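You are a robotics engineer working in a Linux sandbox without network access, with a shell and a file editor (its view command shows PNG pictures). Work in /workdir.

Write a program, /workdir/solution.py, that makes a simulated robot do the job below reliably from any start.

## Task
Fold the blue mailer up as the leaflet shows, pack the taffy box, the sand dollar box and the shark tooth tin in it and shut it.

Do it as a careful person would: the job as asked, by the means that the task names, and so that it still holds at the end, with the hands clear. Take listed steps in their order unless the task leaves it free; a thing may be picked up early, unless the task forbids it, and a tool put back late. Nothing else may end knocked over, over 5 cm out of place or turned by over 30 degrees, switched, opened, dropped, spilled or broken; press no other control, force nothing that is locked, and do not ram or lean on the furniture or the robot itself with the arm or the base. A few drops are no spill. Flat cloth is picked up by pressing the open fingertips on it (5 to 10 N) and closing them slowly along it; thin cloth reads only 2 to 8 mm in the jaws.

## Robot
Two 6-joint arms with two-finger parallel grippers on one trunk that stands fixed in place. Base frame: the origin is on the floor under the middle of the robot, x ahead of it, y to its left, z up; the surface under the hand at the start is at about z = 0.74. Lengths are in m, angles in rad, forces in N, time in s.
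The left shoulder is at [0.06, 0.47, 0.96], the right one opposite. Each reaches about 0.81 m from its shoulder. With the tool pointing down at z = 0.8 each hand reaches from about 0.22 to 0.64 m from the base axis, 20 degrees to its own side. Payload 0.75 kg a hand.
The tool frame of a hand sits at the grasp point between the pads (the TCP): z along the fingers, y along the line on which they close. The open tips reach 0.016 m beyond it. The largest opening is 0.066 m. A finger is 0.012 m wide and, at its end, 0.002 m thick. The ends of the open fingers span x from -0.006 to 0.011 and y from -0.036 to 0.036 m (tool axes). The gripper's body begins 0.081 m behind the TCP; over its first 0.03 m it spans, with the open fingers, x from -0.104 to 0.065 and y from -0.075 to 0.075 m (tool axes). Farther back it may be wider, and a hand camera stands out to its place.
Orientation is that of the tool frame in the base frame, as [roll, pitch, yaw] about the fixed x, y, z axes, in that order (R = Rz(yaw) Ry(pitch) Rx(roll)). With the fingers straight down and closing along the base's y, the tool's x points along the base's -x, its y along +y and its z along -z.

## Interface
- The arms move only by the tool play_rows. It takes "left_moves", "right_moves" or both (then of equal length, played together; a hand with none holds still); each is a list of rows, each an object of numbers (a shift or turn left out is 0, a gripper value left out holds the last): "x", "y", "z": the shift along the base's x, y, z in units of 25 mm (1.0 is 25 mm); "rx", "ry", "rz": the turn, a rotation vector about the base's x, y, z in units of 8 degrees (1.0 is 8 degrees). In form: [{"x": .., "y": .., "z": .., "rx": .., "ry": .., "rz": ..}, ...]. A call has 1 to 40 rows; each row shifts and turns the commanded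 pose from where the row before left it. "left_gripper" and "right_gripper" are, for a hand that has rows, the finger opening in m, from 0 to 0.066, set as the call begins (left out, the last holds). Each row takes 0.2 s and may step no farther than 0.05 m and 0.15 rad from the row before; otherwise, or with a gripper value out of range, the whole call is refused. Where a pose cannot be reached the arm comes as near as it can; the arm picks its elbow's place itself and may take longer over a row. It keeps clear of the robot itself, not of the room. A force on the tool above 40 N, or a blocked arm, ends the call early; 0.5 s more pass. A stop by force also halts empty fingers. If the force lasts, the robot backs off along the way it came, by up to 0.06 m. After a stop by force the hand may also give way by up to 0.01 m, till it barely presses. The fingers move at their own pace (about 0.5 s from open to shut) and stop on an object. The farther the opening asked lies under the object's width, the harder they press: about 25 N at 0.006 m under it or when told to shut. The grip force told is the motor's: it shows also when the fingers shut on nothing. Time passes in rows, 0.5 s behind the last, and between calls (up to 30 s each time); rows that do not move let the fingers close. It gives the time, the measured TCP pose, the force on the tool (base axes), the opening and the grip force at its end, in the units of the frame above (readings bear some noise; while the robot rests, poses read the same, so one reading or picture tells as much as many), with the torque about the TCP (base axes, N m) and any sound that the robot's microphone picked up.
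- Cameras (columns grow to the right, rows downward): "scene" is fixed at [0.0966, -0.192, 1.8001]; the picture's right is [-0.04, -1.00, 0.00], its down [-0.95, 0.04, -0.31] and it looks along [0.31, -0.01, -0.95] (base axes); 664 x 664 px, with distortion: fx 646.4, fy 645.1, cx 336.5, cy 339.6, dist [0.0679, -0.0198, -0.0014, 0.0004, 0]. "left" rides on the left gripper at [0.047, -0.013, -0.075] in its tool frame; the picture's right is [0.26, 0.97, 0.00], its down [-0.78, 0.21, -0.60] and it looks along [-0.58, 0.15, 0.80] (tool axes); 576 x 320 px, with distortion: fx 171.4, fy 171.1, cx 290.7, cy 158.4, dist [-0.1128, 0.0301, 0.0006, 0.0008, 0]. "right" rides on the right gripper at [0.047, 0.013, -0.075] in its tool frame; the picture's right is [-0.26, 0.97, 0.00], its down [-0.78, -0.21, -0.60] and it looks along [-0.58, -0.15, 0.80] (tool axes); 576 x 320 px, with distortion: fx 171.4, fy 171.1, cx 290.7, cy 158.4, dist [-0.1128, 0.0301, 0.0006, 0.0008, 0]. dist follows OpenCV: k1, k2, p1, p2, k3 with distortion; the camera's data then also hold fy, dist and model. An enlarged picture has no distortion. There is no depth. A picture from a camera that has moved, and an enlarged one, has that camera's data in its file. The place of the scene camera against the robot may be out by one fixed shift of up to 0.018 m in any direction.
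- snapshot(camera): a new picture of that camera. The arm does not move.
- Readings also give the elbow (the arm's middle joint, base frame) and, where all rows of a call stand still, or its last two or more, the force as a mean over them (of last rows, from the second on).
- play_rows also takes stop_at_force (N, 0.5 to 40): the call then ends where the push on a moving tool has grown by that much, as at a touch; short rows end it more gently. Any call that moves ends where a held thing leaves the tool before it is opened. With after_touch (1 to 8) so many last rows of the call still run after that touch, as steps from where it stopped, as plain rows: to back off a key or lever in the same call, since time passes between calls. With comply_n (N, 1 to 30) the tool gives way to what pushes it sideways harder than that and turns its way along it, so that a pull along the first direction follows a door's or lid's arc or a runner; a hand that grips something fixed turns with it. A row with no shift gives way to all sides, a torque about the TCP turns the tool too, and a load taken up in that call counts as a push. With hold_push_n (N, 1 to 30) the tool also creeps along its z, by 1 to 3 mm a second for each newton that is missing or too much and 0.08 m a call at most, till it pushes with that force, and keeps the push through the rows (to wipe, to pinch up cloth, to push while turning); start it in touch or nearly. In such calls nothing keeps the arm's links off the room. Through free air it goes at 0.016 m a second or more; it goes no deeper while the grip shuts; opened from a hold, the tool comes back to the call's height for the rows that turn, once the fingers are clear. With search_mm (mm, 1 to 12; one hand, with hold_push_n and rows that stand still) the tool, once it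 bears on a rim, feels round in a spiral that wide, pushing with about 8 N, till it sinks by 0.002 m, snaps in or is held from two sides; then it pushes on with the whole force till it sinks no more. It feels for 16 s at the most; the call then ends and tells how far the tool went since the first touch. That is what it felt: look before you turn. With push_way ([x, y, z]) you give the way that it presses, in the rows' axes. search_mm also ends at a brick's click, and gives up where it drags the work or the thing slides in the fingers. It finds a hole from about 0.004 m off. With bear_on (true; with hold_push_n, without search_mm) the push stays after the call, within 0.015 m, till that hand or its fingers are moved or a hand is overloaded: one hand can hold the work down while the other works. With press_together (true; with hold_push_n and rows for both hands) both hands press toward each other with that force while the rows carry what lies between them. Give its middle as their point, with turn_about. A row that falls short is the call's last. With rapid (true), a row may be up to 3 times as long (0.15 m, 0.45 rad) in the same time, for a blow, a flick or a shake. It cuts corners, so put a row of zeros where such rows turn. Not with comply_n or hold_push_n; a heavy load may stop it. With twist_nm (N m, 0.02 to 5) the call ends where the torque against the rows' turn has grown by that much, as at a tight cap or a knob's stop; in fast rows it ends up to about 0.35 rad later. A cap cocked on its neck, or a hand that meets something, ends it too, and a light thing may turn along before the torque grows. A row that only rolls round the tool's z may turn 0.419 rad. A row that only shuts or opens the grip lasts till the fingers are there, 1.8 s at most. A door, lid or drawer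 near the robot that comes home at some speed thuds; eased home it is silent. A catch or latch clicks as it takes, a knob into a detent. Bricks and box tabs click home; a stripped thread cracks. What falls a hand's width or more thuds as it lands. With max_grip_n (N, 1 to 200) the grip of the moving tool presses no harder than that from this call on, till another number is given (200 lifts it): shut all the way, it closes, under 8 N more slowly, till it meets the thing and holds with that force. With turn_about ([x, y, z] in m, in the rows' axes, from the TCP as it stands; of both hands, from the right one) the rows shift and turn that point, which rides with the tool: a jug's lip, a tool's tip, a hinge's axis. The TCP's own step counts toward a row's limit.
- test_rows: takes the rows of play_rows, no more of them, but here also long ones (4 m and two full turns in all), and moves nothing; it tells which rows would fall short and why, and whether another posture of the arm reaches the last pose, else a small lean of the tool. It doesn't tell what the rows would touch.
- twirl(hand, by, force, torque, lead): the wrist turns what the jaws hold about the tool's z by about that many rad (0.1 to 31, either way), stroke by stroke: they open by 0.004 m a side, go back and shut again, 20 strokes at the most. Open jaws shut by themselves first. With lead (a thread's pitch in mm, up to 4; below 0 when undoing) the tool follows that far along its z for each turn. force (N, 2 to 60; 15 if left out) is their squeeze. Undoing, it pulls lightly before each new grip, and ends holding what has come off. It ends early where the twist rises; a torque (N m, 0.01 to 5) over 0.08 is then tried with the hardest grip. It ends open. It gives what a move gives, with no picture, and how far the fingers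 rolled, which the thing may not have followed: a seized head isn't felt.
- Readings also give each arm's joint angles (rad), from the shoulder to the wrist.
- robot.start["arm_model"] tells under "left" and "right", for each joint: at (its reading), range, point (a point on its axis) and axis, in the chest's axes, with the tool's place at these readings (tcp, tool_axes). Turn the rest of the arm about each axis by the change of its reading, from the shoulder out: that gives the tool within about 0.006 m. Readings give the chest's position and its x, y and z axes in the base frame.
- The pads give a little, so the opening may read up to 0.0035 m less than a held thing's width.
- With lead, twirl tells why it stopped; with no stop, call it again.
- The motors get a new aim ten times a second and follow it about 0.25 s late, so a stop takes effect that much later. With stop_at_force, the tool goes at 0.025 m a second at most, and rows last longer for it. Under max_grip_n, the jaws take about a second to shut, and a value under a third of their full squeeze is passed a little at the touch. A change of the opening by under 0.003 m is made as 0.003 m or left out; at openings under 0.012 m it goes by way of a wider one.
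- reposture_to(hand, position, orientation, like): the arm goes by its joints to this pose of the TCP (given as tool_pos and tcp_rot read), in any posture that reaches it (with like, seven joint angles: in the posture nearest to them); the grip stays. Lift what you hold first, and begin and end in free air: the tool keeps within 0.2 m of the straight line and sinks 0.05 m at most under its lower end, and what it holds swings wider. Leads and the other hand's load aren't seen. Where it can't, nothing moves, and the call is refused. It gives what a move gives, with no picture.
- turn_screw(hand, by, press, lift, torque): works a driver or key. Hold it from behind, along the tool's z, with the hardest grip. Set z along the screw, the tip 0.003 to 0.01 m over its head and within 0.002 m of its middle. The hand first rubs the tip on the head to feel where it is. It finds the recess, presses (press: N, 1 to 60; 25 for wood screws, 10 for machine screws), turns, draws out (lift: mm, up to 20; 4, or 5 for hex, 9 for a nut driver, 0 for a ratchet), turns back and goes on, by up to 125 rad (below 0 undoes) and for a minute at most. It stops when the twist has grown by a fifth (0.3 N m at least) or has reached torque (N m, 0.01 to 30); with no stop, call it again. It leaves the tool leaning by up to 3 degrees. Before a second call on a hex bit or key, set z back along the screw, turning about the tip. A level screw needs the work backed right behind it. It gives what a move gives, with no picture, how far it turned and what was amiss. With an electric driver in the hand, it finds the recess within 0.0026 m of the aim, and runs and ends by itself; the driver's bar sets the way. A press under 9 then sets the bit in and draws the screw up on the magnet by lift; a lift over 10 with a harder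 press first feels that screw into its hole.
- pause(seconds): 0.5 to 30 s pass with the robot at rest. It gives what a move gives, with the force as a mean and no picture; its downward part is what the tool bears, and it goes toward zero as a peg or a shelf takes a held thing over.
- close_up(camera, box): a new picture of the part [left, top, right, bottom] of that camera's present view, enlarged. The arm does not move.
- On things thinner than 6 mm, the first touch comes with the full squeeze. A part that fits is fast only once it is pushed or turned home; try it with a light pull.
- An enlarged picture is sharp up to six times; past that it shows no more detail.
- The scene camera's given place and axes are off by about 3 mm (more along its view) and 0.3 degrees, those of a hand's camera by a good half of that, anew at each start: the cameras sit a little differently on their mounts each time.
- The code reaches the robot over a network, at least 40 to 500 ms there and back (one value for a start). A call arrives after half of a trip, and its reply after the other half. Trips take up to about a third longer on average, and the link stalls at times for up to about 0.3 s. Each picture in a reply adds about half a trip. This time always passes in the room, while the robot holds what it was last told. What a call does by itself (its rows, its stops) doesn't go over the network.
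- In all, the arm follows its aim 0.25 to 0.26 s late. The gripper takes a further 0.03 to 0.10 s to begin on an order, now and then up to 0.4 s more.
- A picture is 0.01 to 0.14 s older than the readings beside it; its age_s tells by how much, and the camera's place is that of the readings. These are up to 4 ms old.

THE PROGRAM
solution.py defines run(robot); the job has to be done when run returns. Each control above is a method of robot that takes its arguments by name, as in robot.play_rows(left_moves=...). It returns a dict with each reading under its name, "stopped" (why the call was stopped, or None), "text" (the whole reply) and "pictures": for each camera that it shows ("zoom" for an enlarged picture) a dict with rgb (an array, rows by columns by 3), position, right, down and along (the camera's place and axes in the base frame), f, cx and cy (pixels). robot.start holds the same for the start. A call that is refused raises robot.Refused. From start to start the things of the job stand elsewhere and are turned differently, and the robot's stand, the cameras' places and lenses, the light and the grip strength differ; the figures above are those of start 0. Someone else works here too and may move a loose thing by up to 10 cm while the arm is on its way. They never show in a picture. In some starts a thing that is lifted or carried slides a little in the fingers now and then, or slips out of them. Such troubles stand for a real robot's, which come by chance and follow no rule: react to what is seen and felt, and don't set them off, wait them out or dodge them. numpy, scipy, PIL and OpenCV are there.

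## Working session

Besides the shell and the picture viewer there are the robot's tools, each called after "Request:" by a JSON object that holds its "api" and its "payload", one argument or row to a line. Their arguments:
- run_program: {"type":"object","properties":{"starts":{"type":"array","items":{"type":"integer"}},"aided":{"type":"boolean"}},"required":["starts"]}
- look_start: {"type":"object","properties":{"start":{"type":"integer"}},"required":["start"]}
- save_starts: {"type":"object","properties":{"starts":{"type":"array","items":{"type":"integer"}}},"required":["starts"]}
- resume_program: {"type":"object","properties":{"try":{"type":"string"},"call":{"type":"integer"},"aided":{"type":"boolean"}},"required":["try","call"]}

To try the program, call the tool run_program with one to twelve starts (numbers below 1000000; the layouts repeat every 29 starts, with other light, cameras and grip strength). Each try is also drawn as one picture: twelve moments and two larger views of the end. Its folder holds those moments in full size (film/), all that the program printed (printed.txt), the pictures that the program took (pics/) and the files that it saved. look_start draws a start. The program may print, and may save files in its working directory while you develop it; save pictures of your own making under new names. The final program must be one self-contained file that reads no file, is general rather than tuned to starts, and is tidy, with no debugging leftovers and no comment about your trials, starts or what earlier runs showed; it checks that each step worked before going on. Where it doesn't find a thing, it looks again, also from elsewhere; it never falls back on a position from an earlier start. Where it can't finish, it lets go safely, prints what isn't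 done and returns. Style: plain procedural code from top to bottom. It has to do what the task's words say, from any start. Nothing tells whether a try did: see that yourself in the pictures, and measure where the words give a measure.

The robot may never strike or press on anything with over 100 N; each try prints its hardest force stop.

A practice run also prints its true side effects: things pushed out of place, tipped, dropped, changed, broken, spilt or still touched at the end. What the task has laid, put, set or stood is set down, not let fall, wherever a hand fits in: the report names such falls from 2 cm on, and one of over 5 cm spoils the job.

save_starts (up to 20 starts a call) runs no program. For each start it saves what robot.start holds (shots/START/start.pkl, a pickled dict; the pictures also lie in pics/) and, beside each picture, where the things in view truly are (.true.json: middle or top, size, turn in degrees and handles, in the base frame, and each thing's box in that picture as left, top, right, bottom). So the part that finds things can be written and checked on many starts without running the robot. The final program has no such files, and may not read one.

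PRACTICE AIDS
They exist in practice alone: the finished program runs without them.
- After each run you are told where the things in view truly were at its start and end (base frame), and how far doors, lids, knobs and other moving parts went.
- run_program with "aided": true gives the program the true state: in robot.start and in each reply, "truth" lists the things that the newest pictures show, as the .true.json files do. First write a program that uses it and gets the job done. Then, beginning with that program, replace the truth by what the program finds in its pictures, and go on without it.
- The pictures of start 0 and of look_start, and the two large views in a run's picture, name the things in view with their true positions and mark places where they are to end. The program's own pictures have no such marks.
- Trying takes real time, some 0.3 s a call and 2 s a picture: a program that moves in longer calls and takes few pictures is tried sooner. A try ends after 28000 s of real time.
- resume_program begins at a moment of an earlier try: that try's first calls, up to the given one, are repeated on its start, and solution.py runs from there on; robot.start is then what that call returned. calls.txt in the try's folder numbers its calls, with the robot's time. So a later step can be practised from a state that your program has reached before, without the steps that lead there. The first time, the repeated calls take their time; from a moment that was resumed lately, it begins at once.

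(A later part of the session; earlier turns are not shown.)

```bash
cd /workdir; cat fold.py; cat items.py; cat dev.py; cat e17.py
```

```text
def pry(hand, hinge, out, radius, side, force, lift, degrees, bow=0):
    """Raise a flat flap by the friction of a fingertip on its edge, till its crease keeps some of the bend."""
    o = np.array([*out, 0.0])
    R, tip = chisel(np.degrees(np.arctan2(-o[1], -o[0])), 80, side), rear_tip(side, OPEN)
    edge = np.array([*hinge, 0]) + radius * o
    glide({hand: at(edge + 6 * o + 50 * UP, R, tip)}, grip={hand: OPEN})
    move({hand: [at(edge + 6 * o + 7 * UP, R, tip)]})
    trim(hand)
    move({hand: [at(edge + 5 * o, R, tip, -k * UP) for k in (1, 4, 1.5)]
          + [at(edge, R, tip, -2 * UP - 7 * k * o) for k in (0.3, 0.7, 1)]}, step=0.004)
    move({hand: [on_flap(hinge, out, degrees * t, radius - bow * t * t, R, tip, min(1, 0.3 + 2 * t) * lift,
                         min(force, 8 + 16 * t)) for t in (0, 0.12, 0.25, 0.4, 0.55, 0.7, 0.85, 1)]}, step=0.012)
    show('pried', hand, tip)
    wait(1.5)
    top = tip_at(hand, tip)
    move({hand: [at(top, R, tip), at(top + 15 * o, R, tip), at(edge + 14 * o + 25 * UP, R, tip)]})
    show('let go', hand, tip)


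def slip_under(hand, hinge, out, radius, side, depth):
    """Bring the rear fingertip under the raised edge of a flap."""
    o = np.array([*out, 0.0])
    R, tip = chisel(np.degrees(np.arctan2(-o[1], -o[0])), 45, side), rear_tip(side, 0.036)
    edge = np.array([*hinge, 2.5]) + radius * o
    move({hand: [at(edge + 14 * o + 18 * UP, R, tip), at(edge + 9 * o + 4 * UP, R, tip)]}, grip={hand: 0.036})
    trim(hand)
    move({hand: [at(edge + 5 * o, R, tip), at(edge - 4 * o, R, tip), at(edge - depth * o + UP, R, tip, -2 * o)]}, step=0.004)
    show('under', hand, tip)
    return tip


def fold_front(front, back):
    s = SIDE[front]
    hinge, out = (22 * s, -51.5), (0, -1)
    hold(back, (22 * s, 32, 3), chisel(-90, 50, s), 17)
    look()
    pry(front, hinge, out, 58, -s, 13, 4.5, 35)
    tip = slip_under(front, hinge, out, 58, -s, 8)
    R = chisel(90, 50, -s)
    move({front: [on_flap(hinge, out, b, 51, R, tip, 4, np.interp(b, (0, 60, 100, 130), (5, 0, 0, 1.2)),
                          np.interp(b, (0, 50), (5, 1.5))) for b in range(15, 140, 10)]
          + [on_flap(hinge, out, 143, 51, R, tip, 8, 2), on_flap(hinge, out, 146, 51, R, tip, 11, 3)]}, step=0.012)
    show('over', front, tip)
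    wait(9)
    show('held', front, tip)
    move({front: [on_flap(hinge, out, b, 51, R, tip) for b in (125, 105, 85, 65)] + [at((22 * s, -95, 75), R, tip)]}, step=0.02)
    show('back', front, tip)
    rise(back, 0.1, 0.05)
    rise(front)


def fold_back(front, back):
    s = SIDE[front]
    hinge, out = (0, 51.5), (0, 1)
    hold(front, (0, -15, 3), chisel(90, 82, -s), 17, 0.09)
    move({front: [at((0, -15, 3), chisel(90, e, -s), push=-17 * UP) for e in (74, 66, 58, 50)]})
    show('leant', front)
    look()
    pry(back, hinge, out, 208.8, s, 9, 1.25, 27, 3)
    tip = slip_under(back, hinge, out, 208.8, s, 12)
    lean = lambda elevation: chisel(-90, elevation, s)
    move({back: [on_flap(hinge, out, b, r, lean(e), tip, 1.8, 2) for b, r, e in
                 ((5, 193, 45), (12, 185, 40), (20, 180, 38), (35, 180, 38), (50, 180, 48), (65, 180, 60), (78, 180, 64))]})
    show('up', back, tip)
    wait(1)
    move({back: [on_flap(hinge, out, b, r, lean(e), tip) for b, r, e in ((60, 185, 55), (46, 195, 46), (44, 235, 44))]})
    show('off', back, tip)
    move({back: [at((0, 270, 70), lean(28))]}, grip={back: 0})
    move({back: [at((0, 170, 50), lean(25))]})
    move({back: [on_flap(hinge, out, b, r, lean(25), force=f) for b, r, f in
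                 ((42, 125, 2), (55, 115, 3), (68, 100, 3), (76, 54, 5), (92, 52, 7))]}, step=0.02)
    show('up', back)
    move({back: [on_flap(hinge, out, b, 52, lean(e), force=f, inward=f / 8) for b, e, f in
                 ((105, 27, 7), (118, 30, 10), (130, 35, 12), (140, 40, 15), (146, 42, 16))]}, step=0.012)
    show('over', back)
    wait(8)
    show('held', back)
    move({back: [on_flap(hinge, out, b, 50, lean(27), force=f) for b, f in ((130, 6), (110, 2), (90, 0), (70, 0))]
          + [at((0, 170, 45), lean(25)), at((0, 250, 60), lean(25))]}, step=0.02)
    show('back', back)
    move({front: [at((0, -15, 3), chisel(90, e, -s), push=-8 * UP) for e in (60, 70, 82)]})
    show('upright', front)
    rise(front, 0.09)
    look()


def carry(hand, goal, side):
    """Take the mailer by its front wall and slide it to a pose."""
    wall = S['tang']['F']
    R, point = chisel(90, min(wall, 84), side), arc((-30 * side, -51.5), (0, -1), 32, wall)
    glide({hand: raised(at(point, R), 0.06)}, grip={hand: 0.04})
    move({hand: [raised(at(point, R), 0.01)]})
    trim(hand)
    move({hand: [at(point, R)]})
    jaws(hand, 0, 12)
    show('gripped',hand)
    centre, M = S["box"]
    spin, path = rotvec(goal[1] @ M.T), []
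    for t in np.linspace(0, 1, 9):
        S["box"] = centre + t * (goal[0] - centre), rot(t * spin) @ M
        path.append(raised(at(point, R), 0.001))
    move({hand: path + [at(point, R)]}, step=0.02, turn=0.09)
    show('carried',hand)
    jaws(hand, 0.04)
    move({hand: [raised(at(point, R), 0.11)]})


def on_ear(s, end, wall, degrees, R, force, height=14):
    a = np.radians(degrees)
    along, across = np.array([s * np.cos(a), 0, np.sin(a)]), np.array([-s * np.sin(a), 0, np.cos(a)])
    Q = about("x", end * wall)
    point = np.array([0, end * 51.5, 1.5]) + Q @ (np.array([s * 84.8, end * height, 0]) + 36 * along - 2.5 * across)
    return at(point, R, push=force * Q @ across)


def fold_ears(hand):
    s = -SIDE[hand]
    azimuth = 90 + 90 * s
    glide({hand: at((170 * s, 0, 90), chisel(azimuth, 45, s))}, grip={hand: 0})
    hold(OTHER[hand], (35 * s, -3, 3), about("x", 6) @ chisel(azimuth + 180, 62, s), 17, 0.08)
    for end in (-1, 1):
        lean = lambda b: about("x", 14 - 3 * end) @ chisel(azimuth - s * end * np.interp(b, (60, 150), (0, 15)), 46, s)
        move({hand: [at((160 * s, 0, 35), lean(0)), at((160 * s, end * 95, 22), lean(0)), on_ear(s, end, 80, -58, lean(0), 0)]})
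        trim(hand)
        move({hand: [on_ear(s, end, 80, b, lean(b), np.interp(b, (-5, 15), (0, 2.5)), np.interp(b, (55, 95, 146), (12, 19, 10)))
                     for b in (-30, -5, 15, 35, 55, 75, 95, 115, 132, 146)]}, step=0.012)
        show('ear', hand)
        wait(2)
        move({hand: [on_ear(s, end, 80, b, lean(b), 0, 10) for b in (130, 105, 80, 60)]}, step=0.02)
        show('back', hand)
    move({hand: [at((160 * s, 20, 70), lean(0))]})


def on_inner(s, roll, radius, R, tip, force, v=0):
    top, a = np.radians(min(roll, 90)), np.radians(roll)
    along, across = np.array([-s * np.sin(a), 0, np.cos(a)]), np.array([-s * np.cos(a), 0, -np.sin(a)])
    hinge = np.array([s * (88.3 - 6.8 * np.sin(top)), v, 59.5 + 6.8 * np.cos(top)])
    return at(hinge + radius * along - 2 * across, R, tip, force * across)


def right_walls(hand):
    """Push the front and the back wall upright again, while the other hand holds the mailer."""
    s = -SIDE[hand]
    R = about("x", 15) @ chisel(90 + 90 * s, 44, s)
    move({hand: [at((145 * s, -60, 40), R), at((110 * s, -88, 32), R), at((72 * s, -85, 30), R)]})
    move({hand: [at((72 * s, -66, 30), R), at((72 * s, -58, 30), R, push=(0, 2, 0))]}, step=0.008)
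    show('front', hand)
    Q = about("x", 8) @ chisel(90 + 100 * s, 35, s)
    move({hand: [at((74 * s, -75, 30), R), at((140 * s, -75, 45), R), at((160 * s, 30, 100), Q), at((155 * s, 135, 110), Q),
                 at((104 * s, 135, 110), Q)]})
    move({hand: [at((104 * s, 64, 110), Q)]}, step=0.015)
    show('back', hand)
    move({hand: [at((104 * s, 105, 110), Q), at((165 * s, 105, 110), Q), at((180 * s, 20, 90), Q)]})
    show('done', hand)


def fold_side(hand):
    s, other = -SIDE[hand], OTHER[hand]
    lean = lambda elevation: about("x", np.interp(elevation, (45, 66), (0, 16))) @ chisel(90 + 90 * s, elevation, s)
    hold(other, (-12 * s, -5, 3), about("x", 6) @ chisel(270 + 90 * s, 66, s), 17, 0.02)
    look()
    hinge, out = (88.3 * s, -22), (s, 0)
    pry(hand, (146.3 * s, -22), out, 62.5, s, 9, 2.9, 44, 0.5)
    tip = slip_under(hand, hinge, out, 120.5, s, 12)
    move({hand: [on_flap(hinge, out, b, r, lean(e), tip, 2) for b, r, e in
                 ((8, 106, 45), (20, 102, 42), (35, 100, 40), (50, 100, 40), (65, 100, 45), (80, 100, 50), (98, 100, 55))]}, step=0.02)
    show('up', hand, tip)
    move({hand: [on_flap(hinge, out, b, r, lean(e), tip) for b, r, e in ((80, 106, 50), (60, 108, 45), (45, 112, 42), (38, 140, 42))]})
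    tip = rear_tip(-s, 0.048)
    move({hand: [at((205 * s, 0, 70), lean(50), tip), at((170 * s, 0, 62), lean(50), tip)]}, grip={hand: 0.048})
    trim(hand)
    move({hand: [on_flap((88.3 * s, 0), out, b, r, lean(50), tip, 2) for b, r in ((45, 90), (60, 84), (75, 80), (85, 80))]})
    show('o85', hand, tip); ckpt('O'+hand[0])
    for roll, r, e in ((30, 15, 50), (55, 15, 55), (80, 15, 60), (102, 16, 66)):
        move({hand: [on_inner(s, roll, r, lean(e), tip, 7)]}, step=0.015); show('roll%d'%roll, hand, tip)
    rise(other, 0.05, 0.1)
    for roll, r, e, f in ((108, 26, 78, 5), (114, 38, 90, 4), (122, 43, 90, 3), (130, 48, 90, 3)):
        move({hand: [on_inner(s, roll, r, lean(e), tip, f)]}, step=0.015); show('roll%d'%roll, hand, tip)
    ckpt('R'+hand[0])
    move({hand: [at((u * s, 0, w), lean(90), push=-2 * UP) for u, w in ((70, 27), (76, 25), (82, 22), (85, 20), (85, 18), (85, 18))]},
         grip={hand: 0}, max_grip_n=24)
    show('pinch', hand); log([k for k in S['reply'] if 'sound' in k], S['reply'].get('sound'))
    jaws(hand, 0, 200); show('hard', hand); log(S['reply'][hand+'_finger_force'], [k for k in S['reply'] if 'sound' in k])
    peek('pinch',.3,(s*.05,0,.05))
    jaws(hand, 0.055)
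    move({hand: [at((85 * s, 0, 100), lean(90))]})
    show('off', hand)


ITEMS = {"taffy box": (0.110, 0.045), "sand dollar box": (0.052, 0.052), "shark tooth tin": (0.053, 0.053)}


def strain(hand, p, R):
    """How ill a pose suits the arm; over 1 it is out of bounds."""
    q = inverse(hand, p, R)
    wrist = p - 0.2 * R[:, 2]
    return max(np.linalg.norm(wrist - shoulder(hand)) / 0.588, abs(q[3]) / 2.2, abs(q[5]) / 2.85, q[4] / 2.1,
               1.2 - q[4], 0.22 / max(np.linalg.norm(wrist[:2] - shoulder(hand)[:2]), 0.01))


def grasps(name, place, yaw):
    """Tool axes that can take an item, with the more upright first."""
    found = []
    for turn in {"taffy box": (0, 180), "sand dollar box": (0, 90, 180, 270)}.get(name, range(0, 360, 15)):
        for tilt in range(-30, 51, 5):
            for roll in (0, -10, 10):
                R = about("z", yaw + turn) @ about("y", -tilt) @ about("x", roll) @ DOWN
                for hand in SIDE:
                    if max(strain(hand, np.r_[place, z], R) for z in (0.757, 0.81)) < 1:
                        cost = abs(tilt) + 2.5 * abs(roll) + 4 * abs(inverse(hand, np.r_[place, 0.76], R)[5])
                        found.append((cost - 200 * SIDE[hand] * place[1], hand, R))
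    return sorted(found, key=lambda g: g[0])


def pick(hand, place, R):
    p = np.r_[place, TABLE + 0.005] - R @ [0.003, 0, 0.015]
    glide({hand: (p + 0.07 * UP, R)}, grip={hand: OPEN})
    move({hand: [(p + 0.022 * UP, R)]})
    trim(hand)
    move({hand: [(p, R)]}, step=0.008)
    move({hand: [(p, R)] * 6}, grip={hand: 0}, max_grip_n=8)
    show('gripped', hand)
    move({hand: [(p + 0.035 * UP, R)]}, step=0.012)


def put(hand, place, R, height=TABLE):
    p = np.r_[place, height + 0.005] - R @ [0.003, 0, 0.015]
    move({hand: [(p + 0.035 * UP, R)]})
    move({hand: [(p + 0.01 * UP, R)]})
    trim(hand)
    move({hand: [(p, R, -UP)]}, step=0.004)
    show('put', hand)
    move({hand: [(p, R)] * 2}, grip={hand: OPEN}, max_grip_n=200)
    move({hand: [(p + 0.07 * UP, R)]})


def drag(points, goal):
    """Press on two flat spots of the mailer and slide it to a pose."""
    centre, M = S["box"]
    spin = rotvec(goal[1] @ M.T)
    paths = {}
    for hand, point in points.items():
        R = aim(heading(-70 * SIDE[hand], 65), -UP)
        track = np.array([centre + t * (goal[0] - centre) + rot(t * spin) @ M @ np.array([*point, 3]) / 1000
                          for t in np.linspace(0, 1, 9)]) - R @ (8, 0, 15) / 1000
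        ways = np.gradient(track, axis=0)
        paths[hand] = [(p, R, 2 * way / max(np.linalg.norm(way), 0.001) - 3 * UP) for p, way in zip(track, ways)]
    glide({hand: raised(path[0], 0.06) for hand, path in paths.items()}, grip={hand: 0 for hand in paths})
    move({hand: [raised(path[0], 0.008)] for hand, path in paths.items()})
    trim(*paths)
    move({hand: [path[0][:2], (*path[0][:2], -3 * UP)] for hand, path in paths.items()})
    slip = {hand: (where(hand)[0] - path[0][0]) * [1, 1, 0] for hand, path in paths.items()}
    move({hand: [(p + slip[hand], R, push) for p, R, push in path] for hand, path in paths.items()}, step=0.012)
    for _ in range(3):
        miss = {hand: (path[-1][0] + slip[hand] - where(hand)[0]) * [1, 1, 0] for hand, path in paths.items()}
        log('  miss',[(m*1e3).round(1) for m in miss.values()],boxoff(S['reply']))
        if max(map(np.linalg.norm, miss.values())) < 0.004:
            break
        now = {hand: S["arm"][hand]["goal"] for hand in paths}
        move({hand: [(p + miss[hand], R, push)] for hand, (p, R, push) in now.items()}, step=0.006)
    move({hand: [raised(where(hand), 0.003), raised(where(hand), 0.06)] for hand in paths})
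import pickle, os
np.set_printoptions(precision=4,suppress=True,linewidth=200)
def log(*a):
    with open('log.txt','a') as f: print(*a,file=f)
class Counted:
    def __init__(s,r,n=0): s.r=r; s.n=n; s.start=r.start; s.Refused=r.Refused; s.last=None
    def __getattr__(s,k):
        f=getattr(s.r,k)
        def g(**kw):
            s.n+=1; r=f(**kw); s.last=r
            if r.get('stopped'): log('  STOP call',s.n,r['stopped'][:110])
            for q in r:
                if 'out of reach' in q: log('  SHORT call',s.n,q[:5],r[q])
            return r
        return g
def ckpt(name):
    d={k:v for k,v in S.items() if k!='robot'}; d['n']=S['robot'].n
    pickle.dump(d,open('ck_%s.pkl'%name,'wb')); log('CKPT',name,d['n'])
def restore(robot,path):
    d=pickle.load(open(path,'rb')); S.update(d); S['robot']=Counted(robot,d['n'])
    S.setdefault('adrift',set())
    for h in SIDE: S['arm'][h].setdefault('trail',S['arm'][h]['q'])
def tdict(r): return {x['name']:x for x in r['truth']}
UV={'':(0,0),' right inner wall':(181.3,0),' left inner wall':(-181.3,0),' right wall top':(149.8,0),' left wall top':(-149.8,0),' right outer wall':(117.4,0),' left outer wall':(-117.4,0),' left front ear':(-107.3,-79.1),' right front ear':(107.3,-79.1),' left back ear':(-107.3,79.1),' right back ear':(107.3,79.1)}
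def flat_truth(T):
    k=[n for n in UV if 'blue mailer'+n in T and T['blue mailer'+n]['centre'][2]<.7445 and abs(T['blue mailer'+n].get('now',0))<3]
    if len(k)<3: m=T['blue mailer']; return np.array([*m['centre'][:2],.74]),about('z',m['yaw'])
    A=np.array([UV[n] for n in k])/1000@[1,1j]; B=np.array([T['blue mailer'+n]['centre'][:2] for n in k])@[1,1j]
    a=np.angle(((B-B.mean())*np.conj(A-A.mean())).sum()); c=B.mean()-A.mean()*np.exp(1j*a)
    return np.array([c.real,c.imag,.74]),about('z',np.degrees(a))
SHORT={'front wall':'F','back wall':'B','lid':'Lid','tuck flap':'Tuck'}
for s_,n_ in (('l','left'),('r','right')):
    for a_,b_ in (('front ear','FE'),('back ear','BE'),('outer wall','O'),('wall top','T'),('inner wall','I'),('lid wing','W')): SHORT[n_+' '+a_]=s_+b_
def zoom(name=None,size=.42,at=(0,.03,.03),keepbox=False):
    c=S['scene']; P=S['box'][0]+S['box'][1]@at; q=project(c,P); h=min(331,max(size/2*c['f']/np.linalg.norm(P-c['position']),20))
    q=np.clip(q,h,664-h)
    r=S['robot'].close_up(camera='scene',box=[int(q[0]-h),int(q[1]-h),int(q[0]+h),int(q[1]+h)])
    if name: S['k']=S.get('k',0)+1; cv2.imwrite('z%02d_%s.png'%(S['k'],name),r['pictures']['zoom']['rgb'][:,:,::-1])
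    T=tdict(r); A={SHORT[n[12:]]:t['now'] for n,t in T.items() if 'now' in t and n[12:] in SHORT}; S['tang']=A; S['T']=T
    m=T.get('blue mailer'); s=''
    if m:
        d=S['box'][1].T@(np.array(m['centre'])-S['box'][0])*1000; y=(m['yaw']-np.degrees(rotvec(S['box'][1])[2])+180)%360-180
        s='box d(%.0f %.0f %.0f) yaw %.0f tilt %s'%(*d,y,m['tilt'])
    log(name,s,' '.join('%s=%.0f'%(k,v) for k,v in sorted(A.items()) if abs(v)>.5))
    return r
def local(p): return S['box'][1].T@(p-S['box'][0])*1000
def show(tag,h,tip=(0,0,.016)):
    p,R=where(h); g,Rg=S['arm'][h]['goal'][:2]; r=S['reply']
    log(' ',tag,h[0],'tip',local(p+R@tip).round(1),'goal',local(g+Rg@tip).round(1),'rot',np.degrees(rotvec(R@Rg.T)).round(1),'F',(S['box'][1].T@r[h+'_contact_force']).round(0),'w',r[h+'_grip_width'],angles())
def hpic(h,name):
    p=hand_picture(h); S['k']=S.get('k',0)+1; cv2.imwrite('z%02d_%s.png'%(S['k'],name),p['rgb'][:,:,::-1]); return p
def jerr(h):
    a=S['arm'][h]; qc=inverse(h,*a['command'],near=a['q'])
    log('   jerr',h[0],np.degrees(read_joints(h)-qc).round(2),'way',a['way'].round(1),'q',np.degrees(a['q']).round(0))
def rebox():
    S['box']=flat_truth(S['T'])

def angles(r=None):
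    T=tdict(r or S['reply']); A={SHORT[n[12:]]:t['now'] for n,t in T.items() if 'now' in t and n[12:] in SHORT}
    return ' '.join(('%s=%.0f' if abs(v)>10 else '%s=%.1f')%(k,v) for k,v in sorted(A.items()) if abs(v)>.9)
def show(tag,h,tip=(3,0,15)):
    tip=np.array(tip)/1000; p,R=where(h); g,Rg=S['arm'][h]['goal'][:2]; r=S['reply']
    log(' ',tag,h[0],'tip',local(p+R@tip).round(1),'goal',local(g+Rg@tip).round(0),'F',(S['box'][1].T@r[h+'_contact_force']).round(0),'w %.1f'%(r[h+'_grip_width']*1e3),boxoff(r),angles())
def boxoff(r):
    m=tdict(r).get('blue mailer')
    if not m: return ''
    d=local(np.array(m['centre'])); y=(m['yaw']-np.degrees(rotvec(S['box'][1])[2])+180)%360-180
    return 'box(%.0f %.0f %.0f y%.0f t%s)'%(*d,y,m['tilt'])
def truebox(flat=False):
    T=tdict(S['reply'])
    if flat and sum('blue mailer'+n in T for n in UV)>3: S['box']=flat_truth(T); return
    m=T['blue mailer']; S['box']=(np.array([*m['centre'][:2],.74]),about('z',m['yaw']))
def peek(name=None,size=.42,at=(0,.03,.03)):
    r=zoom(name,size,at); S['reply']=dict(S['reply'],truth=r['truth'])
def state(tag,A=None):
    P={h:(*where(h),S['reply'][h+'_grip_width']) for h in SIDE}; log('   ',tag,judge(P,A))

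def look():
    peek(None); truebox(True)
def run(robot):
    restore(robot,'/workdir/runs/040_start219/ck_F.pkl'); S['reply']=robot.start
    fold_back('left','right'); S['tang'].setdefault('F',75); ckpt('B')
    glide({'right':home('right')})
    carry('left',(np.array([.38,0,.74]),about('z',-90)),-1); look(); ckpt('PB')
    S['dryA']=dict(F=85,B=88,Lid=-25)
    fold_ears('left'); rise('right',.1); rise('left',.1); look()
    fold_ears('right'); look(); ckpt('E')
    right_walls('right'); rise('left',.01); ckpt('W')
    fold_side('right'); peek('side',.3,(.05,0,.05)); ckpt('S1')
```

```bash
cd /workdir; cat see.py; cat geo.py; cat dry.py; cat mk V L; cat e4.py e7.py; ls runs | tail -5
```

```text
HALF=np.array([(12,-109.5),(85,-109.5),(87,-107.3),(107,-105.8),(131.8,-91.2),(131.8,-58.8),(128,-54.7),(118,-54.7),(135,-53),(147.2,-53),(147.2,-49.3),(208.8,-45.5),(208.8,-10),(208.8,10),(208.8,45.5),(147.2,49.3),(147.2,53),(135,53),(131.8,58.8),(131.8,91.2),(107,105.8),(92,107),(92.5,116.5),(101.5,123),(109,131),(119.5,145),(125.6,154.5),(125.6,185),(77.8,202.5),(72.3,211),(72.3,239),(70.5,246.5),(65.7,254),(58,258.8),(50,260.3),(0,260.3)])/1000
SKIP={1,5,6,7,9,12,15,17,21,28}
def outline(step=.004):
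    P=[];T=[]
    for i in range(len(HALF)-1):
        if i in SKIP: continue
        a,b=HALF[i],HALF[i+1]; L=np.linalg.norm(b-a); n=max(1,int(L/step))
        for t in (np.arange(n)+.5)/n:
            p=a+(b-a)*t; d=(b-a)/L; o=np.array([d[1],-d[0]])
            P+=[[p[0],p[1],.003],[-p[0],p[1],.003]]; T+=[[o[0],o[1],0],[-o[0],o[1],0]]
    return np.array(P),np.array(T)
OP,ON=outline()
def blueness(rgb):
    f=rgb.astype(np.float32); return f[...,2]-f[...,0], (f[...,2]-f[...,0])/(f[...,2]+f[...,0]+30)
def moved(c,x):
    Q=rot(x[3:6]); d=dict(c); d['position']=c['position']+x[:3]
    for k in ('right','down','along'): d[k]=Q@c[k]
    return d
def edges(c,sig,rel,P,N,rng):
    q=project(c,P); z=(P-c['position'])@c['along']; T=np.cross(N,[0,0,1.])
    t=project(c,P+T*1e-3)-q; n=np.stack([t[:,1],-t[:,0]],1); n/=np.linalg.norm(n,axis=1,keepdims=True)+1e-12
    n*=np.sign(((project(c,P+N*1e-3)-q)*n).sum(1))[:,None]
    H,W=sig.shape; d=P-c['position']
    ok=(z>.02)&(np.linalg.norm(d,axis=1)<z*2.9)&(q[:,0]>4)&(q[:,0]<W-5)&(q[:,1]>4)&(q[:,1]<H-5)
    s=np.arange(-rng-3,rng+3.01,.5); X=q[:,None]+s[None,:,None]*n[:,None]
    A=map_coordinates(sig,[X[...,1],X[...,0]],order=1,mode='nearest'); B=map_coordinates(rel,[X[...,1],X[...,0]],order=1,mode='nearest')
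    g=A[:,4:-8]-A[:,8:-4]; g=np.where((B[:,:-12]>.15)&(B[:,12:]<-.08),g,0)
    k=g.argmax(1); i=np.arange(len(P)); ok&=(g[i,k]>15)&(k>0)&(k<g.shape[1]-1)
    k=np.clip(k,1,g.shape[1]-2); a,b,cc=g[i,k-1],g[i,k],g[i,k+1]
    off=s[6:-6][k]+np.clip(.5*(a-cc)/(a-2*b+cc-1e-6),-.5,.5)*.5
    return ok,q+off[:,None]*n,n
def fit_cam(c,rgb,P,N):
    sig,rel=blueness(rgb); x=np.zeros(6)
    for rng in (25,18,12,7,4,3,3):
        ok,Q,n=edges(moved(c,x),sig,rel,P,N,rng)
        if ok.sum()<30: return None
        f=lambda x:np.r_[((project(moved(c,x),P[ok])-Q[ok])*n[ok]).sum(1),x[:3]*30,x[3:]*5]
        s=least_squares(f,x,loss='cauchy',f_scale=rng/8); x=s.x
    r=f(x)[:-6]
    return (ok,Q[ok],n[ok]) if np.median(abs(r))<.5 and ok.sum()>60 else None
PRIOR=np.r_[np.radians([.5,.7,.7,3,3,3]),[.001]*3,np.radians([.2]*3),[.002]*3,np.radians([.2]*3)]
def home(h): return np.array([.36,.36*SIDE[h],.98]),DOWN
def calibrate():
    c,M=S['box']; P=OP@M.T+c; N=ON@M.T; rng=np.random.default_rng(1); S['views']={}
    for h in SIDE:
        s=SIDE[h]; V=[]
        while len(V)<9:
            p=c+M@[rng.uniform(-.1,.1)-s*.04,rng.uniform(-.04,.12),rng.uniform(.05,.12)]
            R=about('z',-s*rng.uniform(-15,85)); t=rng.uniform(0,40); a=rng.uniform(0,2*np.pi)
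            R=rot(np.radians(t)*np.array([np.cos(a),np.sin(a),0]))@R@DOWN
            q=inverse(h,p,R)
            if q[2]<.3 or q[4]<.45 or q[4]>2 or abs(q[3])>1.4 or abs(q[5])>2.3 or (p-.2*R[:,2])[0]<.28: continue
            move({h:[(p,R)]*2}); pic=hand_picture(h); f=fit_cam(hand_camera(pic),pic['rgb'],P,N)
            if f: V.append((pic,P[f[0]],f[1],f[2]))
        move({h:[(p+[0,0,.08],R),home(h)]})
        F=lambda e:np.concatenate([((project(hand_camera(pic,e),X)-Q)*n).sum(1)*.5 for pic,X,Q,n in V]+[e/PRIOR*.5])
        r=least_squares(F,np.zeros(18),loss='soft_l1',f_scale=.5,x_scale=PRIOR); S['error'][h]=e=r.x
        log(h,'cal rms',np.median(abs(r.fun))*2,np.degrees(e[:6]).round(1),(e[6:9]*1e3).round(1),np.degrees(e[9:12]).round(2),(e[12:15]*1e3).round(1),np.degrees(e[15:]).round(2))
        rest_here(h,S['arm'][h]['command'])
# offline geometry: hand hulls, clearance
from scipy.spatial import ConvexHull
def _box(x,y,z): return np.array([[a,b,c] for a in x for b in y for c in z],float)
def hand_parts(hand,w):
    o=w*500; P={}
    for s,n in ((1,'f+'),(-1,'f-')):
        P[n]=np.r_[_box((-2,9),(s*o,s*(o+1.5)),(16,)),_box((-18,24),(s*(o+3),s*(o+23)),(-33,)),_box((-28,30),(s*(o+6),s*(o+31)),(-62,-78))]
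    P['rail']=_box((-30,30),(-75,75),(-81,-111))
    y=-13*SIDE[hand]; P['cam']=_box((30,65),(y-12,y+12),(-72,-105))
    P['dummy']=np.r_[_box((-104,-60),(-22,22),(-88,-125)),_box((-30,),(-22,22),(-110,-150))]
    P['wrist']=_box((-30,30),(-35,35),(-111,-235))
    return {k:v/1000 for k,v in P.items()}
def _dense(V):
    H=ConvexHull(V); E={tuple(sorted((s[i],s[(i+1)%3]))) for s in H.simplices for i in range(3)}
    return np.concatenate([V[a]+np.linspace(0,1,max(2,int(np.linalg.norm(V[a]-V[b])/.006)))[:,None]*(V[b]-V[a]) for a,b in E]),H.equations
_C={}
def hand_shape(hand,w):
    k=(hand,round(w,3))
    if k not in _C: _C[k]={n:_dense(V) for n,V in hand_parts(hand,w).items()}
    return _C[k]
def placed(shape,p,R):
    return {n:(X@R.T+p,np.c_[E[:,:3]@R.T,E[:,3]-E[:,:3]@R.T@p]) for n,(X,E) in shape.items()}
def gap(A,B):
    best=(9,'')
    for a,(X,E) in A.items():
        for b,(Y,F) in B.items():
            if np.linalg.norm(X.mean(0)-Y.mean(0))>.3: continue
            d=min((X@F[:,:3].T+F[:,3]).max(1).min(),(Y@E[:,:3].T+E[:,3]).max(1).min())
            if d<best[0]: best=(d,a+'/'+b)
    return best
def panels(A):
    """convex panels (mailer frame, m) for hinge angles A (dev short names)"""
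    out={}
    def add(n,T,poly): out[n]=np.array([T[0]@np.array([u,v,w])+T[1] for u,v in poly for w in (0,3)])/1000
    def turn(T,axis,pivot,deg):
        R=about(axis,deg); c=np.array(pivot,float); return T[0]@R,T[0]@(c-R@c)+T[1]
    I=(np.eye(3),np.zeros(3)); g=lambda k:A.get(k,0); rect=lambda a,b,c,d:[(a,c),(b,c),(b,d),(a,d)]
    add('base',I,rect(-88,88,-51.5,51.5))
    F=turn(I,'x',(0,-51.5,1.5),-g('F')); add('F',F,rect(-85,85,-109.5,-51.5))
    B=turn(I,'x',(0,51.5,1.5),g('B')); add('B',B,rect(-85,85,51.5,109.5))
    L=turn(B,'x',(0,109.5,1.5),g('Lid')); add('Lid',L,rect(-77,77,109.5,209.1))
    K=turn(L,'x',(0,209.1,1.5),g('Tuck')); add('Tuck',K,[(-72,209),(72,209),(72,242),(55,260),(-55,260),(-72,242)])
    for s,n in ((1,'r'),(-1,'l')):
        m=lambda poly:[(s*u,v) for u,v in poly]
        ear=[(84.8,54.7),(128,54.7),(131.8,58.8),(131.8,91.2),(107,105.8),(84.8,107.3)]
        add(n+'BE',turn(B,'y',(s*84.8,0,1.5),-s*g(n+'BE')),m(ear)); add(n+'FE',turn(F,'y',(s*84.8,0,1.5),-s*g(n+'FE')),m([(u,-v) for u,v in ear]))
        add(n+'W',turn(L,'y',(s*77,0,1.5),-s*g(n+'W')),m([(77,112),(92.5,116.5),(109,131),(125.6,154.5),(125.6,185),(77,202.5)]))
        O=turn(I,'y',(s*88.3,0,1.5),-s*g(n+'O')); add(n+'O',O,m(rect(88.3,146.3,-53,53)))
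        T=turn(O,'y',(s*146.3,0,1.5),-s*g(n+'T')); add(n+'T',T,m(rect(146.3,153.1,-49,49)))
        N=turn(T,'y',(s*153.1,0,1.5),-s*g(n+'I')); add(n+'I',N,m([(153.1,-49),(208.8,-45.5),(208.8,45.5),(153.1,49)]))
    return out
def box_shape(A,box): return placed({n:_dense(V) for n,V in panels(A).items()},*box)
def draw(shapes,centre,views=((0,0),(90,0),(0,90)),size=420,span=.6):
    ims=[]
    for az,el in views:
        C=about('x',90-el).T@about('z',az).T@centre[1].T; im=np.full((size,size,3),255,np.uint8); Fs=[]
        for sh,col in shapes:
            for n,(X,E) in sh.items():
                Y=(X-centre[0])@C.T; Fs.append((Y[:,2].mean(),cv2.convexHull(np.int32(np.c_[Y[:,0],-Y[:,1]]*size/span+[size/2,size*(.5 if el>60 else .75)])),col))
        for _,H,col in sorted(Fs,key=lambda f:f[0]):
            o=im.copy(); cv2.fillPoly(o,[H],col); im=cv2.addWeighted(o,.5,im,.5,0); cv2.polylines(im,[H],True,(0,0,0),1)
        ims.append(im)
    return np.hstack(ims)
def judge(poses,A=None,skip=()):
    """poses {hand:(p,R,width)} -> text with joints and clearances (mm)"""
    sh={h:placed(hand_shape(h,v[2]),v[0],v[1]) for h,v in poses.items()}; t=[]
    for h,v in poses.items():
        q=inverse(h,v[0],v[1]); d=np.linalg.norm(v[0]-.2*v[1][:,2]-shoulder(h))
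        X=np.concatenate([x for n,(x,e) in sh[h].items() if n[0]!='f'])
        s='%s q=%s reach %.3f low %.0f xmin %.0f'%(h[0],np.degrees(q).round().astype(int),d,(X[:,2].min()-.74)*1e3,X[:,0].min()*1e3)
        if A is not None:
            g=gap(sh[h],{k:x for k,x in box_shape(A,S['box']).items() if k not in skip and k!='base'}); s+=' box %.0f %s'%(g[0]*1e3,g[1])
        t.append(s)
    if len(sh)==2: g=gap(*sh.values()); t.append('hands %.0f %s'%(g[0]*1e3,g[1]))
    return ' | '.join(t)
def picture(poses,A,**k):
    return draw([(placed(hand_shape(h,v[2]),v[0],v[1]),(80,80,255) if h=='left' else (80,200,80)) for h,v in poses.items()]+[(box_shape(A,S['box']),(220,150,60))],S['box'],**k)
# dry run of solution.py on an ideal robot: reports joint limits, reach, hand-to-hand gaps.  usage: python3 dry.py [ckpt]
import sys,os,pickle,numpy as np
os.makedirs('/tmp/dry',exist_ok=True); src=open('/workdir/solution.py').read(); geo=open('/workdir/geo.py').read(); os.chdir('/tmp/dry'); open('log.txt','w').close()
G={}; exec(src,G)
if 'hand_shape' not in G: exec(geo,G)
from scipy.spatial.transform import Rotation
class Fake:
    Refused=RuntimeError
    def __init__(s): s.start={}; s.ready=False; s.t=0; s.n=0
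    def init(s,S):
        s.S=S; s.cmd={h:S['arm'][h]['command'] for h in G['SIDE']}; s.q={h:S['arm'][h]['q'].copy() for h in G['SIDE']}; s.base=dict(S['reply']); s.w={h:s.base[h+'_grip_width'] for h in G['SIDE']}; s.start=s.reply()
    def reply(s):
        r=dict(s.base,stopped=None)
        for h,sg in G['SIDE'].items():
            p,R=G['forward'](h,s.q[h]); q=s.q[h].copy(); q[[0,3,5]]*=-sg
            r[h+'_tool_pos']=p; r[h+'_tcp_rot']=Rotation.from_matrix(R).as_euler('xyz'); r[h+'_joint angles']=np.insert(q,2,0); r[h+'_grip_width']=s.w[h]
        return r
    def check(s,bad,hs):
        for h in hs:
            q=s.q[h]; p,R=s.cmd[h]; d=np.linalg.norm(p-.2*R[:,2]-G['shoulder'](h))
            for i in range(6):
                if not G['Q_LOW'][i]+.1<q[i]<G['Q_HIGH'][i]-.1: bad[h[0]+' q%d'%(i+1)]=int(np.degrees(q[i]))
            if abs(q[4])<.2: bad[h[0]+' q5~0']=int(np.degrees(q[4]))
            if d>.592: bad[h[0]+' reach']=round(d,3)
        P={h:G['true_pose'](h,s.q[h]) for h in G['SIDE']}; sh={h:G['placed'](G['hand_shape'](h,s.w[h]),*P[h]) for h in P}
        if np.linalg.norm(P['left'][0]-P['right'][0])<.3:
            g=G['gap'](*sh.values())
            if g[0]*1e3<bad.get('gap',(8,))[0]: bad['gap']=(int(g[0]*1e3),g[1])
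        for h in hs:
            X=np.concatenate([x for n,(x,e) in sh[h].items() if n[0]!='f'])
            if X[:,2].min()<.748: bad[h[0]+' low']=int((X[:,2].min()-.74)*1e3)
            if X[:,0].min()<.18 and abs(P[h][0][1])<.3: bad[h[0]+' xmin']=int(X[:,0].min()*1e3)
            if s.S.get('dryA'):
                g=G['gap']({k:v for k,v in sh[h].items() if k[0]!='f'},G['box_shape'](s.S['dryA'],s.S['box']))
                if g[0]*1e3<bad.get(h[0]+' box',(4,))[0]: bad[h[0]+' box']=(int(g[0]*1e3),g[1])
    def play_rows(s,**k):
        hs=[h for h in G['SIDE'] if h+'_moves' in k]; bad={}; n=len(k[hs[0]+'_moves']); s.t+=.2*n+.7; s.n+=1
        for h in hs: s.w[h]=k.get(h+'_gripper',s.w[h])
        for i in range(n):
            for h in hs:
                r=k[h+'_moves'][i]; p,R=s.cmd[h]; s.cmd[h]=p+.025*np.array([r.get(a,0) for a in 'xyz']),G['rot'](np.radians(8)*np.array([r.get('r'+a,0) for a in 'xyz']))@R
                s.q[h]=G['inverse'](h,*s.cmd[h],near=s.q[h])
            s.check(bad,hs)
        for h in hs:
            a=s.S['arm'][h]; s.q[h]=s.q[h]+G['lag'](h,s.q[h],np.zeros(6))
        if bad:
            import traceback; st=[f.name+':'+str(f.lineno) for f in traceback.extract_stack() if f.name not in('<module>','play_rows','g','move')]
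            print(s.n,st[-2:],bad)
        return s.reply()
    def reposture_to(s,hand,position,orientation,like):
        s.cmd[hand]=np.array(position),Rotation.from_euler('xyz',orientation).as_matrix(); s.q[hand]=G['inverse'](hand,*s.cmd[hand]); s.t+=3; return s.reply()
    def pause(s,seconds): s.t+=seconds; return s.reply()
    def close_up(s,**k): return dict(truth=s.base.get('truth',[]),pictures={'zoom':{'rgb':np.zeros((4,4,3),np.uint8)}})
F=Fake(); r0=G['restore']
def restore(robot,path): r0(robot,path); robot.init(G['S'])
G['give']=lambda *a:np.zeros(6); G['restore']=restore; G['truebox']=lambda *a,**k:None
G['run'](F); print('dry: calls',F.n,'time %.0f'%F.t)
#!/bin/bash
cd /workdir; cat "$@" > solution.py; python3 -m py_compile solution.py
#!/bin/bash
cd /workdir; D=$(./L); cat $D/log.txt | tail -${3:-200}; grep -A12 Traceback $D/printed.txt | tail -8; ls $D/z*.png >/dev/null 2>&1 && python3 mont.py ${1:-3} ${2:-400} $D/z*.png
#!/bin/bash
ls -d /workdir/runs/* | sort -V | tail -${1:-1} | head -1
def run(robot):
    begin(Counted(robot)); T=tdict(robot.start)['blue mailer']; S['box']=(np.array([*T['centre'][:2],.74]),about('z',T['yaw']))
    for h in SIDE: swing(h,*home(h))
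    S['box']=flat_truth(tdict(zoom('start',.5)))
    calibrate(); ckpt('cal')
    H=lean(0,65,[0,-1,0]); L=lean(180,45,[0,-1,0]); tip=(0,-34,16)
    move({'left':[at((-20,0,60),H),at((-20,0,12),H)],'right':[at((222,25,80),L,tip),at((222,25,10),L,tip)]},grip={'left':0,'right':.066})
    show('pre','left'); show('pre','right',np.array(tip)/1000)
    for w in (6,3,1,-1):
        move({'left':[at((-20,0,w),H)],'right':[at((222,25,w+2),L,tip)]}); show('dn','left'); show('dn','right',np.array(tip)/1000)
    for u,w in ((215,0),(210,0),(207,0),(205,0),(205,4),(205,8),(204,14),(195,14),(185,30),(165,50)):
        move({'right':[at((u,25,w),L,tip)]},step=.003); show('go','right',np.array(tip)/1000)
        if u<=207: zoom('%d_%d'%(u,w),.16,(.18,.0,.02))
def run(robot):
    restore(robot,'/workdir/runs/018_start219/ck_A.pkl'); S['reply']=robot.start
    for goal in ((np.array([.39,.0,.74]),about('z',-135)),(np.array([.39,.04,.74]),about('z',180))):
      for k in range(2):
        peek(None,.7); truebox(True); c,M=S['box']; sp=rotvec(goal[1]@M.T); log(c,np.degrees(sp))
        if abs(sp[2])<.03 and np.linalg.norm(c-goal[0])<.008: break
        f=min(1,.9/abs(sp[2])); g=(goal[0],rot(sp*f)@M); Mm=rot(sp*f/2)@M
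        C=np.array([(0,-90),(0,100),(0,170),(120,0),(-120,0),(110,-80),(-110,-80),(105,80),(-105,80),(60,150),(-60,150)])
        W=C@Mm[:2,:2].T
        drag({h:C[np.argmin(np.linalg.norm(W-[-10,130*SIDE[h]],axis=1))] for h in SIDE},g)
    peek('A',.9); truebox(True); log(S['box'][0]); ckpt('A')
039_start219
040_start219
041_start219
042_start219
043_start219
```

```bash
cd /workdir; cat runs/043_start219/log.txt | tail -60; ls runs/043_start219 runs/043_start219/film | head -60; tail -15 runs/043_start219/calls.txt
```

```text
  leant l tip [  1.8 -18.1   3.6] goal [ -0. -15.   3.] F [ 3. -6. 27.] w 0.0 box(1 -3 1 y-0 t0) F=52 lFE=-7.2 rFE=-7.2
None box d(1 -3 1) yaw -0 tilt 0 F=52 lFE=-7 rFE=-7
  pried r tip [  0.6 234.4  93. ] goal [ -0. 236.  94.] F [ 1.  8. -3.] w 65.9 box(-0 0 1 y-0 t0) B=8.7 F=52 Lid=22 Tuck=7.1 lFE=-7.1 rFE=-7.1
  let go r tip [  0.1 274.2  24.6] goal [ -0. 274.  25.] F [-2. -2.  5.] w 65.9 box(-0 0 1 y-0 t0) F=51 Lid=5.5 lFE=-7.1 rFE=-7.1
  under r tip [  0.6 246.4   3.7] goal [ -0. 248.   4.] F [7. 2. 5.] w 36.0 box(-0 0 1 y-0 t0) F=51 Lid=5.8 lFE=-7.1 rFE=-7.1
  up r tip [  2.2  92.  174.2] goal [  0.  90. 177.] F [11. 10. -2.] w 36.2 box(-0 0 1 y-0 t0) B=61 F=51 Lid=23 Tuck=2.2 lFE=-7.1 rFE=-7.1
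  off r tip [  1.  222.9 163.3] goal [ -0. 222. 164.] F [-12.  -3.  -4.] w 36.0 box(-0 0 1 y-0 t0) B=26 F=51 Lid=9.0 Tuck=1.4 lFE=-7.1 rFE=-7.1
  up r tip [-1.  48.2 58.7] goal [-0. 51. 54.] F [6. 8. 6.] w 0.0 box(-0 0 1 y-0 t0) B=94 F=51 Lid=10.0 lFE=-7.1 rFE=-7.1
  over r tip [ 4.2 10.2 31.9] goal [-0.  9. 32.] F [13. 18. 23.] w 0.0 box(-0 0 1 y-0 t0) B=144 F=51 Lid=-41 Tuck=1.3 lBE=-16 lFE=-7.1 rBE=-16 rFE=-7.1
  held r tip [ 4.3  7.9 27.9] goal [-0.  9. 32.] F [ 4.  8. 15.] w 0.0 box(-0 0 1 y-0 t0) B=150 F=51 Lid=-49 Tuck=1.3 lBE=-39 lFE=-7.1 rBE=-39 rFE=-7.1
  back r tip [  0.4 250.3  58.6] goal [ -0. 250.  60.] F [ -8.  -2. -10.] w 0.0 box(-0 0 1 y-0 t0) B=84 F=51 Lid=-25 lBE=-19 lFE=-7.1 rBE=-19 rFE=-7.1
  upright l tip [  0.2 -15.6   3.1] goal [ -0. -15.   3.] F [ 5. -9. 14.] w 0.0 box(-0 0 1 y-0 t0) B=84 F=71 Lid=-25 lBE=-19 lFE=-14 rBE=-19 rFE=-14
None box d(-0 0 1) yaw -0 tilt 0 B=84 F=71 Lid=-25 Tuck=1 lBE=-19 lFE=-14 rBE=-19 rFE=-14
CKPT B 167
  gripped l tip [ 30.5 -63.7  29.9] goal [ 30. -62.  32.] F [-0.  0.  3.] w 2.2 box(-0 -3 1 y0 t0) B=83 F=70 Lid=-25 lFE=-14 rBE=-19 rFE=-14
  carried l tip [ 29.1 -62.6  30.3] goal [ 30. -62.  32.] F [-16.  -5.   2.] w 2.2 box(-2 -1 2 y0 t0) B=83 F=72 Lid=-25 lFE=-14 rBE=-19 rFE=-14
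None box d(-2 -1 1) yaw 0 tilt 0 B=82 F=72 Lid=-25 Tuck=1 lFE=-14 rBE=-19 rFE=-14
CKPT PB 176
  ear l tip [-55.8 -34.5  15.2] goal [-56. -31.  15.] F [-7. -6.  6.] w 0.0 box(-0 1 1 y0 t0) B=82 F=78 Lid=-25 lBE=-19 lFE=159 rFE=-14
  back l tip [-104.   -24.2   15.6] goal [-105.  -24.   17.] F [ 6.  6. -8.] w 0.0 box(-0 1 1 y0 t0) B=82 F=78 Lid=-25 lBE=-19 lFE=90 rFE=-14
  ear l tip [-57.2  32.1  16.7] goal [-56.  31.  15.] F [-7. -5.  6.] w 0.0 box(-0 0 1 y0 t0) B=76 F=78 Lid=-25 lBE=148 lFE=90 rFE=-14
  back l tip [-105.6   23.6   15.9] goal [-105.   24.   17.] F [-1. -2. -6.] w 0.0 box(-0 0 1 y0 t0) B=76 F=78 Lid=-25 lBE=84 lFE=90 rFE=-14
None box d(1 -0 1) yaw 0 tilt 0 B=76 F=78 Lid=-25 Tuck=1 lBE=84 lFE=90 rFE=-14
  ear r tip [ 56.3 -34.1  14.5] goal [ 56. -31.  15.] F [ 6. -5.  5.] w 0.0 box(0 -0 1 y0 t0) B=76 F=79 Lid=-25 lBE=84 lFE=90 rBE=-19 rFE=157
  back r tip [105.7 -23.9  15. ] goal [105. -24.  17.] F [-6.  6. -9.] w 0.0 box(0 -0 1 y0 t0) B=76 F=79 Lid=-25 lBE=84 lFE=90 rBE=-19 rFE=88
  ear r tip [58.3 32.5 15.2] goal [56. 31. 15.] F [ 7. -7.  6.] w 0.0 box(0 -0 1 y0 t0) B=76 F=79 Lid=-25 lBE=84 lFE=90 rBE=147 rFE=88
  back r tip [107.   24.   15.2] goal [105.  24.  17.] F [ 0. -2. -4.] w 0.0 box(0 -0 1 y0 t0) B=76 F=79 Lid=-25 lBE=84 lFE=90 rBE=83 rFE=88
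None box d(0 -0 1) yaw 0 tilt 0 B=76 F=79 Lid=-25 lBE=84 lFE=90 rBE=83 rFE=88
CKPT E 207
  front r tip [ 73.4 -57.9  29.7] goal [ 72. -58.  30.] F [ 6. -7.  7.] w 0.0 box(0 -0 1 y0 t0) B=76 F=93 Lid=-25 lBE=84 lFE=90 rBE=83 rFE=88
  back r tip [108.9  67.3 107.5] goal [104.  64. 110.] F [-5. 13. -5.] w 0.0 box(0 -0 1 y0 t0) B=93 F=89 Lid=-13 Tuck=1.2 lBE=84 lFE=90 rBE=83 rFE=88 rW=8.3
  done r tip [181.7  20.8  88.2] goal [180.  20.  90.] F [-2. 10. -8.] w 0.0 box(0 -0 1 y0 t0) B=86 F=89 Lid=-21 lBE=84 lFE=90 rBE=83 rFE=88 rW=1.5
CKPT W 214
None box d(-1 -1 1) yaw 0 tilt 0 B=85 F=89 Lid=-21 lBE=84 lFE=90 rBE=83 rFE=88 rW=2
  pried r tip [190.2 -21.7  43. ] goal [192. -22.  43.] F [ 6. -0. -5.] w 65.9 box(-1 0 1 y0 t0) B=85 F=89 lBE=84 lFE=90 rBE=83 rFE=88 rI=27 rT=19 rW=1.4
  let go r tip [223.7 -21.7  25.1] goal [223. -22.  25.] F [-1.  2.  4.] w 65.8 box(-2 0 1 y0 t0) B=85 F=89 Lid=-21 lBE=84 lFE=90 rBE=83 rFE=88 rI=9.8 rT=4.9
  under r tip [195.2 -22.5   4.2] goal [197. -22.   4.] F [ 4. -5.  5.] w 35.8 box(-2 0 1 y0 t0) B=85 F=89 Lid=-21 lBE=84 lFE=90 rBE=83 rFE=88 rI=9.8 rT=4.9
  up r tip [ 74.9 -24.3 100. ] goal [ 76. -22. 101.] F [ 8. -7.  3.] w 35.8 box(-2 0 1 y0 t0) B=84 F=89 lBE=84 lFE=90 rBE=88 rFE=89 rI=19 rO=85 rT=13 rW=1.4
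  o85 r tip [96.3 -1.1 81.2] goal [97. -0. 81.] F [ 6. -7.  4.] w 47.7 box(-2 -1 1 y0 t0) B=83 F=89 lBE=84 lFE=90 rBE=87 rFE=88 rI=12 rO=80 rT=7.8 rW=1.4
CKPT Or 230
  roll30 r tip [76.5 -5.7 76.6] goal [79. -0. 79.] F [ 9. -9.  4.] w 47.7 box(-2 -1 1 y0 t0) B=83 F=89 lBE=84 lFE=90 rBE=90 rFE=90 rI=20 rO=90 rT=18 rW=1.4
  roll55 r tip [68.9 -6.2 68.9] goal [72. -0. 74.] F [2. 0. 0.] w 48.2 box(-2 -1 1 y0 t0) B=83 F=89 lBE=84 lFE=90 rBE=90 rFE=90 rI=25 rO=90 rT=49 rW=1.4
  roll80 r tip [66.9 -6.5 59.8] goal [67. -0. 65.] F [ 5. -3.  6.] w 48.2 box(-2 -1 1 y0 t0) B=83 F=89 lBE=84 lFE=90 rBE=90 rFE=90 rI=22 rO=90 rT=83 rW=1.4
  roll102 r tip [67.2 -5.3 52.4] goal [65. -0. 58.] F [ 5. -5.  9.] w 48.3 box(-2 -1 1 y0 t0) B=83 F=89 lBE=84 lFE=90 rBE=90 rFE=90 rI=41 rO=90 rT=90 rW=1.4
  roll108 r tip [61.3 -3.  46.6] goal [56. -0. 53.] F [ 7. -6.  4.] w 48.0 box(-2 -1 1 y0 t0) B=84 F=89 Lid=-21 lFE=90 rBE=89 rFE=89 rI=39 rO=90 rT=93 rW=1.4
  roll114 r tip [51.9 -1.6 40. ] goal [46.  0. 46.] F [ 9. -6.  5.] w 47.8 box(-1 -1 1 y0 t0) B=84 F=89 Lid=-21 lFE=90 rBE=89 rFE=89 rI=37 rO=89 rT=93 rW=1.4
  roll122 r tip [48.4 -0.1 33.8] goal [44.  0. 38.] F [ 8. -6.  3.] w 47.8 box(-1 -1 1 y0 t0) B=84 F=89 Lid=-21 lFE=90 rBE=89 rFE=89 rI=40 rO=89 rT=94 rW=1.4
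  roll130 r tip [47.  -0.4 26.4] goal [43.  0. 30.] F [ 6. -4.  5.] w 47.8 box(-1 -1 1 y0 t0) B=85 F=89 Lid=-21 lFE=90 rBE=89 rFE=89 rI=44 rO=89 rT=95 rW=1.4
CKPT Rr 240
  pinch r tip [84.1 -2.  20.5] goal [85.  0. 18.] F [-4.  1.  5.] w 12.5 box(2 -1 1 y0 t0) B=85 F=89 Lid=-22 lFE=90 rBE=90 rFE=90 rI=105 rO=90 rT=70 rW=1.4
[] None
  hard r tip [84.1 -1.1 20.3] goal [85.  0. 18.] F [ 3. -2.  8.] w 8.2 box(0 -1 2 y0 t0) B=85 F=89 Lid=-22 lFE=90 rBE=90 rFE=90 rI=109 rO=90 rT=71 rW=1.4
33.1 []
pinch box d(0 -1 2) yaw 0 tilt 0 B=85 F=89 Lid=-22 lFE=90 rBE=90 rFE=90 rI=109 rO=90 rT=71 rW=1
  off r tip [87.  -1.4 97.9] goal [ 85.   0. 100.] F [ 0.  1. -7.] w 55.4 box(0 -1 1 y0 t0) B=85 F=89 Lid=-22 lFE=90 rBE=90 rFE=90 rI=108 rO=90 rT=70 rW=1.4
side box d(0 -1 1) yaw 0 tilt 0 B=85 F=89 Lid=-22 lFE=90 rBE=90 rFE=90 rI=108 rO=90 rT=70 rW=1
CKPT S1 246
runs/043_start219:
calls.txt
ck_B.pkl
ck_E.pkl
ck_Or.pkl
ck_PB.pkl
ck_Rr.pkl
ck_S1.pkl
ck_W.pkl
film
film.png
log.txt
pics
printed.txt
solution.py
z04_pinch.png
z05_side.png

runs/043_start219/film:
00_225s.png
01_237s.png
02_249s.png
03_279s.png
04_294s.png
05_310s.png
06_326s.png
07_343s.png
08_363s.png
09_405s.png
10_427s.png
11_449s.png
232 434.1 s play_rows
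233 435.1 s play_rows
234 436.2 s play_rows
235 437.2 s play_rows
236 438.9 s play_rows
237 439.9 s play_rows
238 441.0 s play_rows
239 442.1 s play_rows
240 442.9 s play_rows
241 445.0 s play_rows
242 445.8 s play_rows
243 446.0 s close_up
244 447.3 s play_rows
245 448.6 s play_rows
246 448.7 s close_up
```

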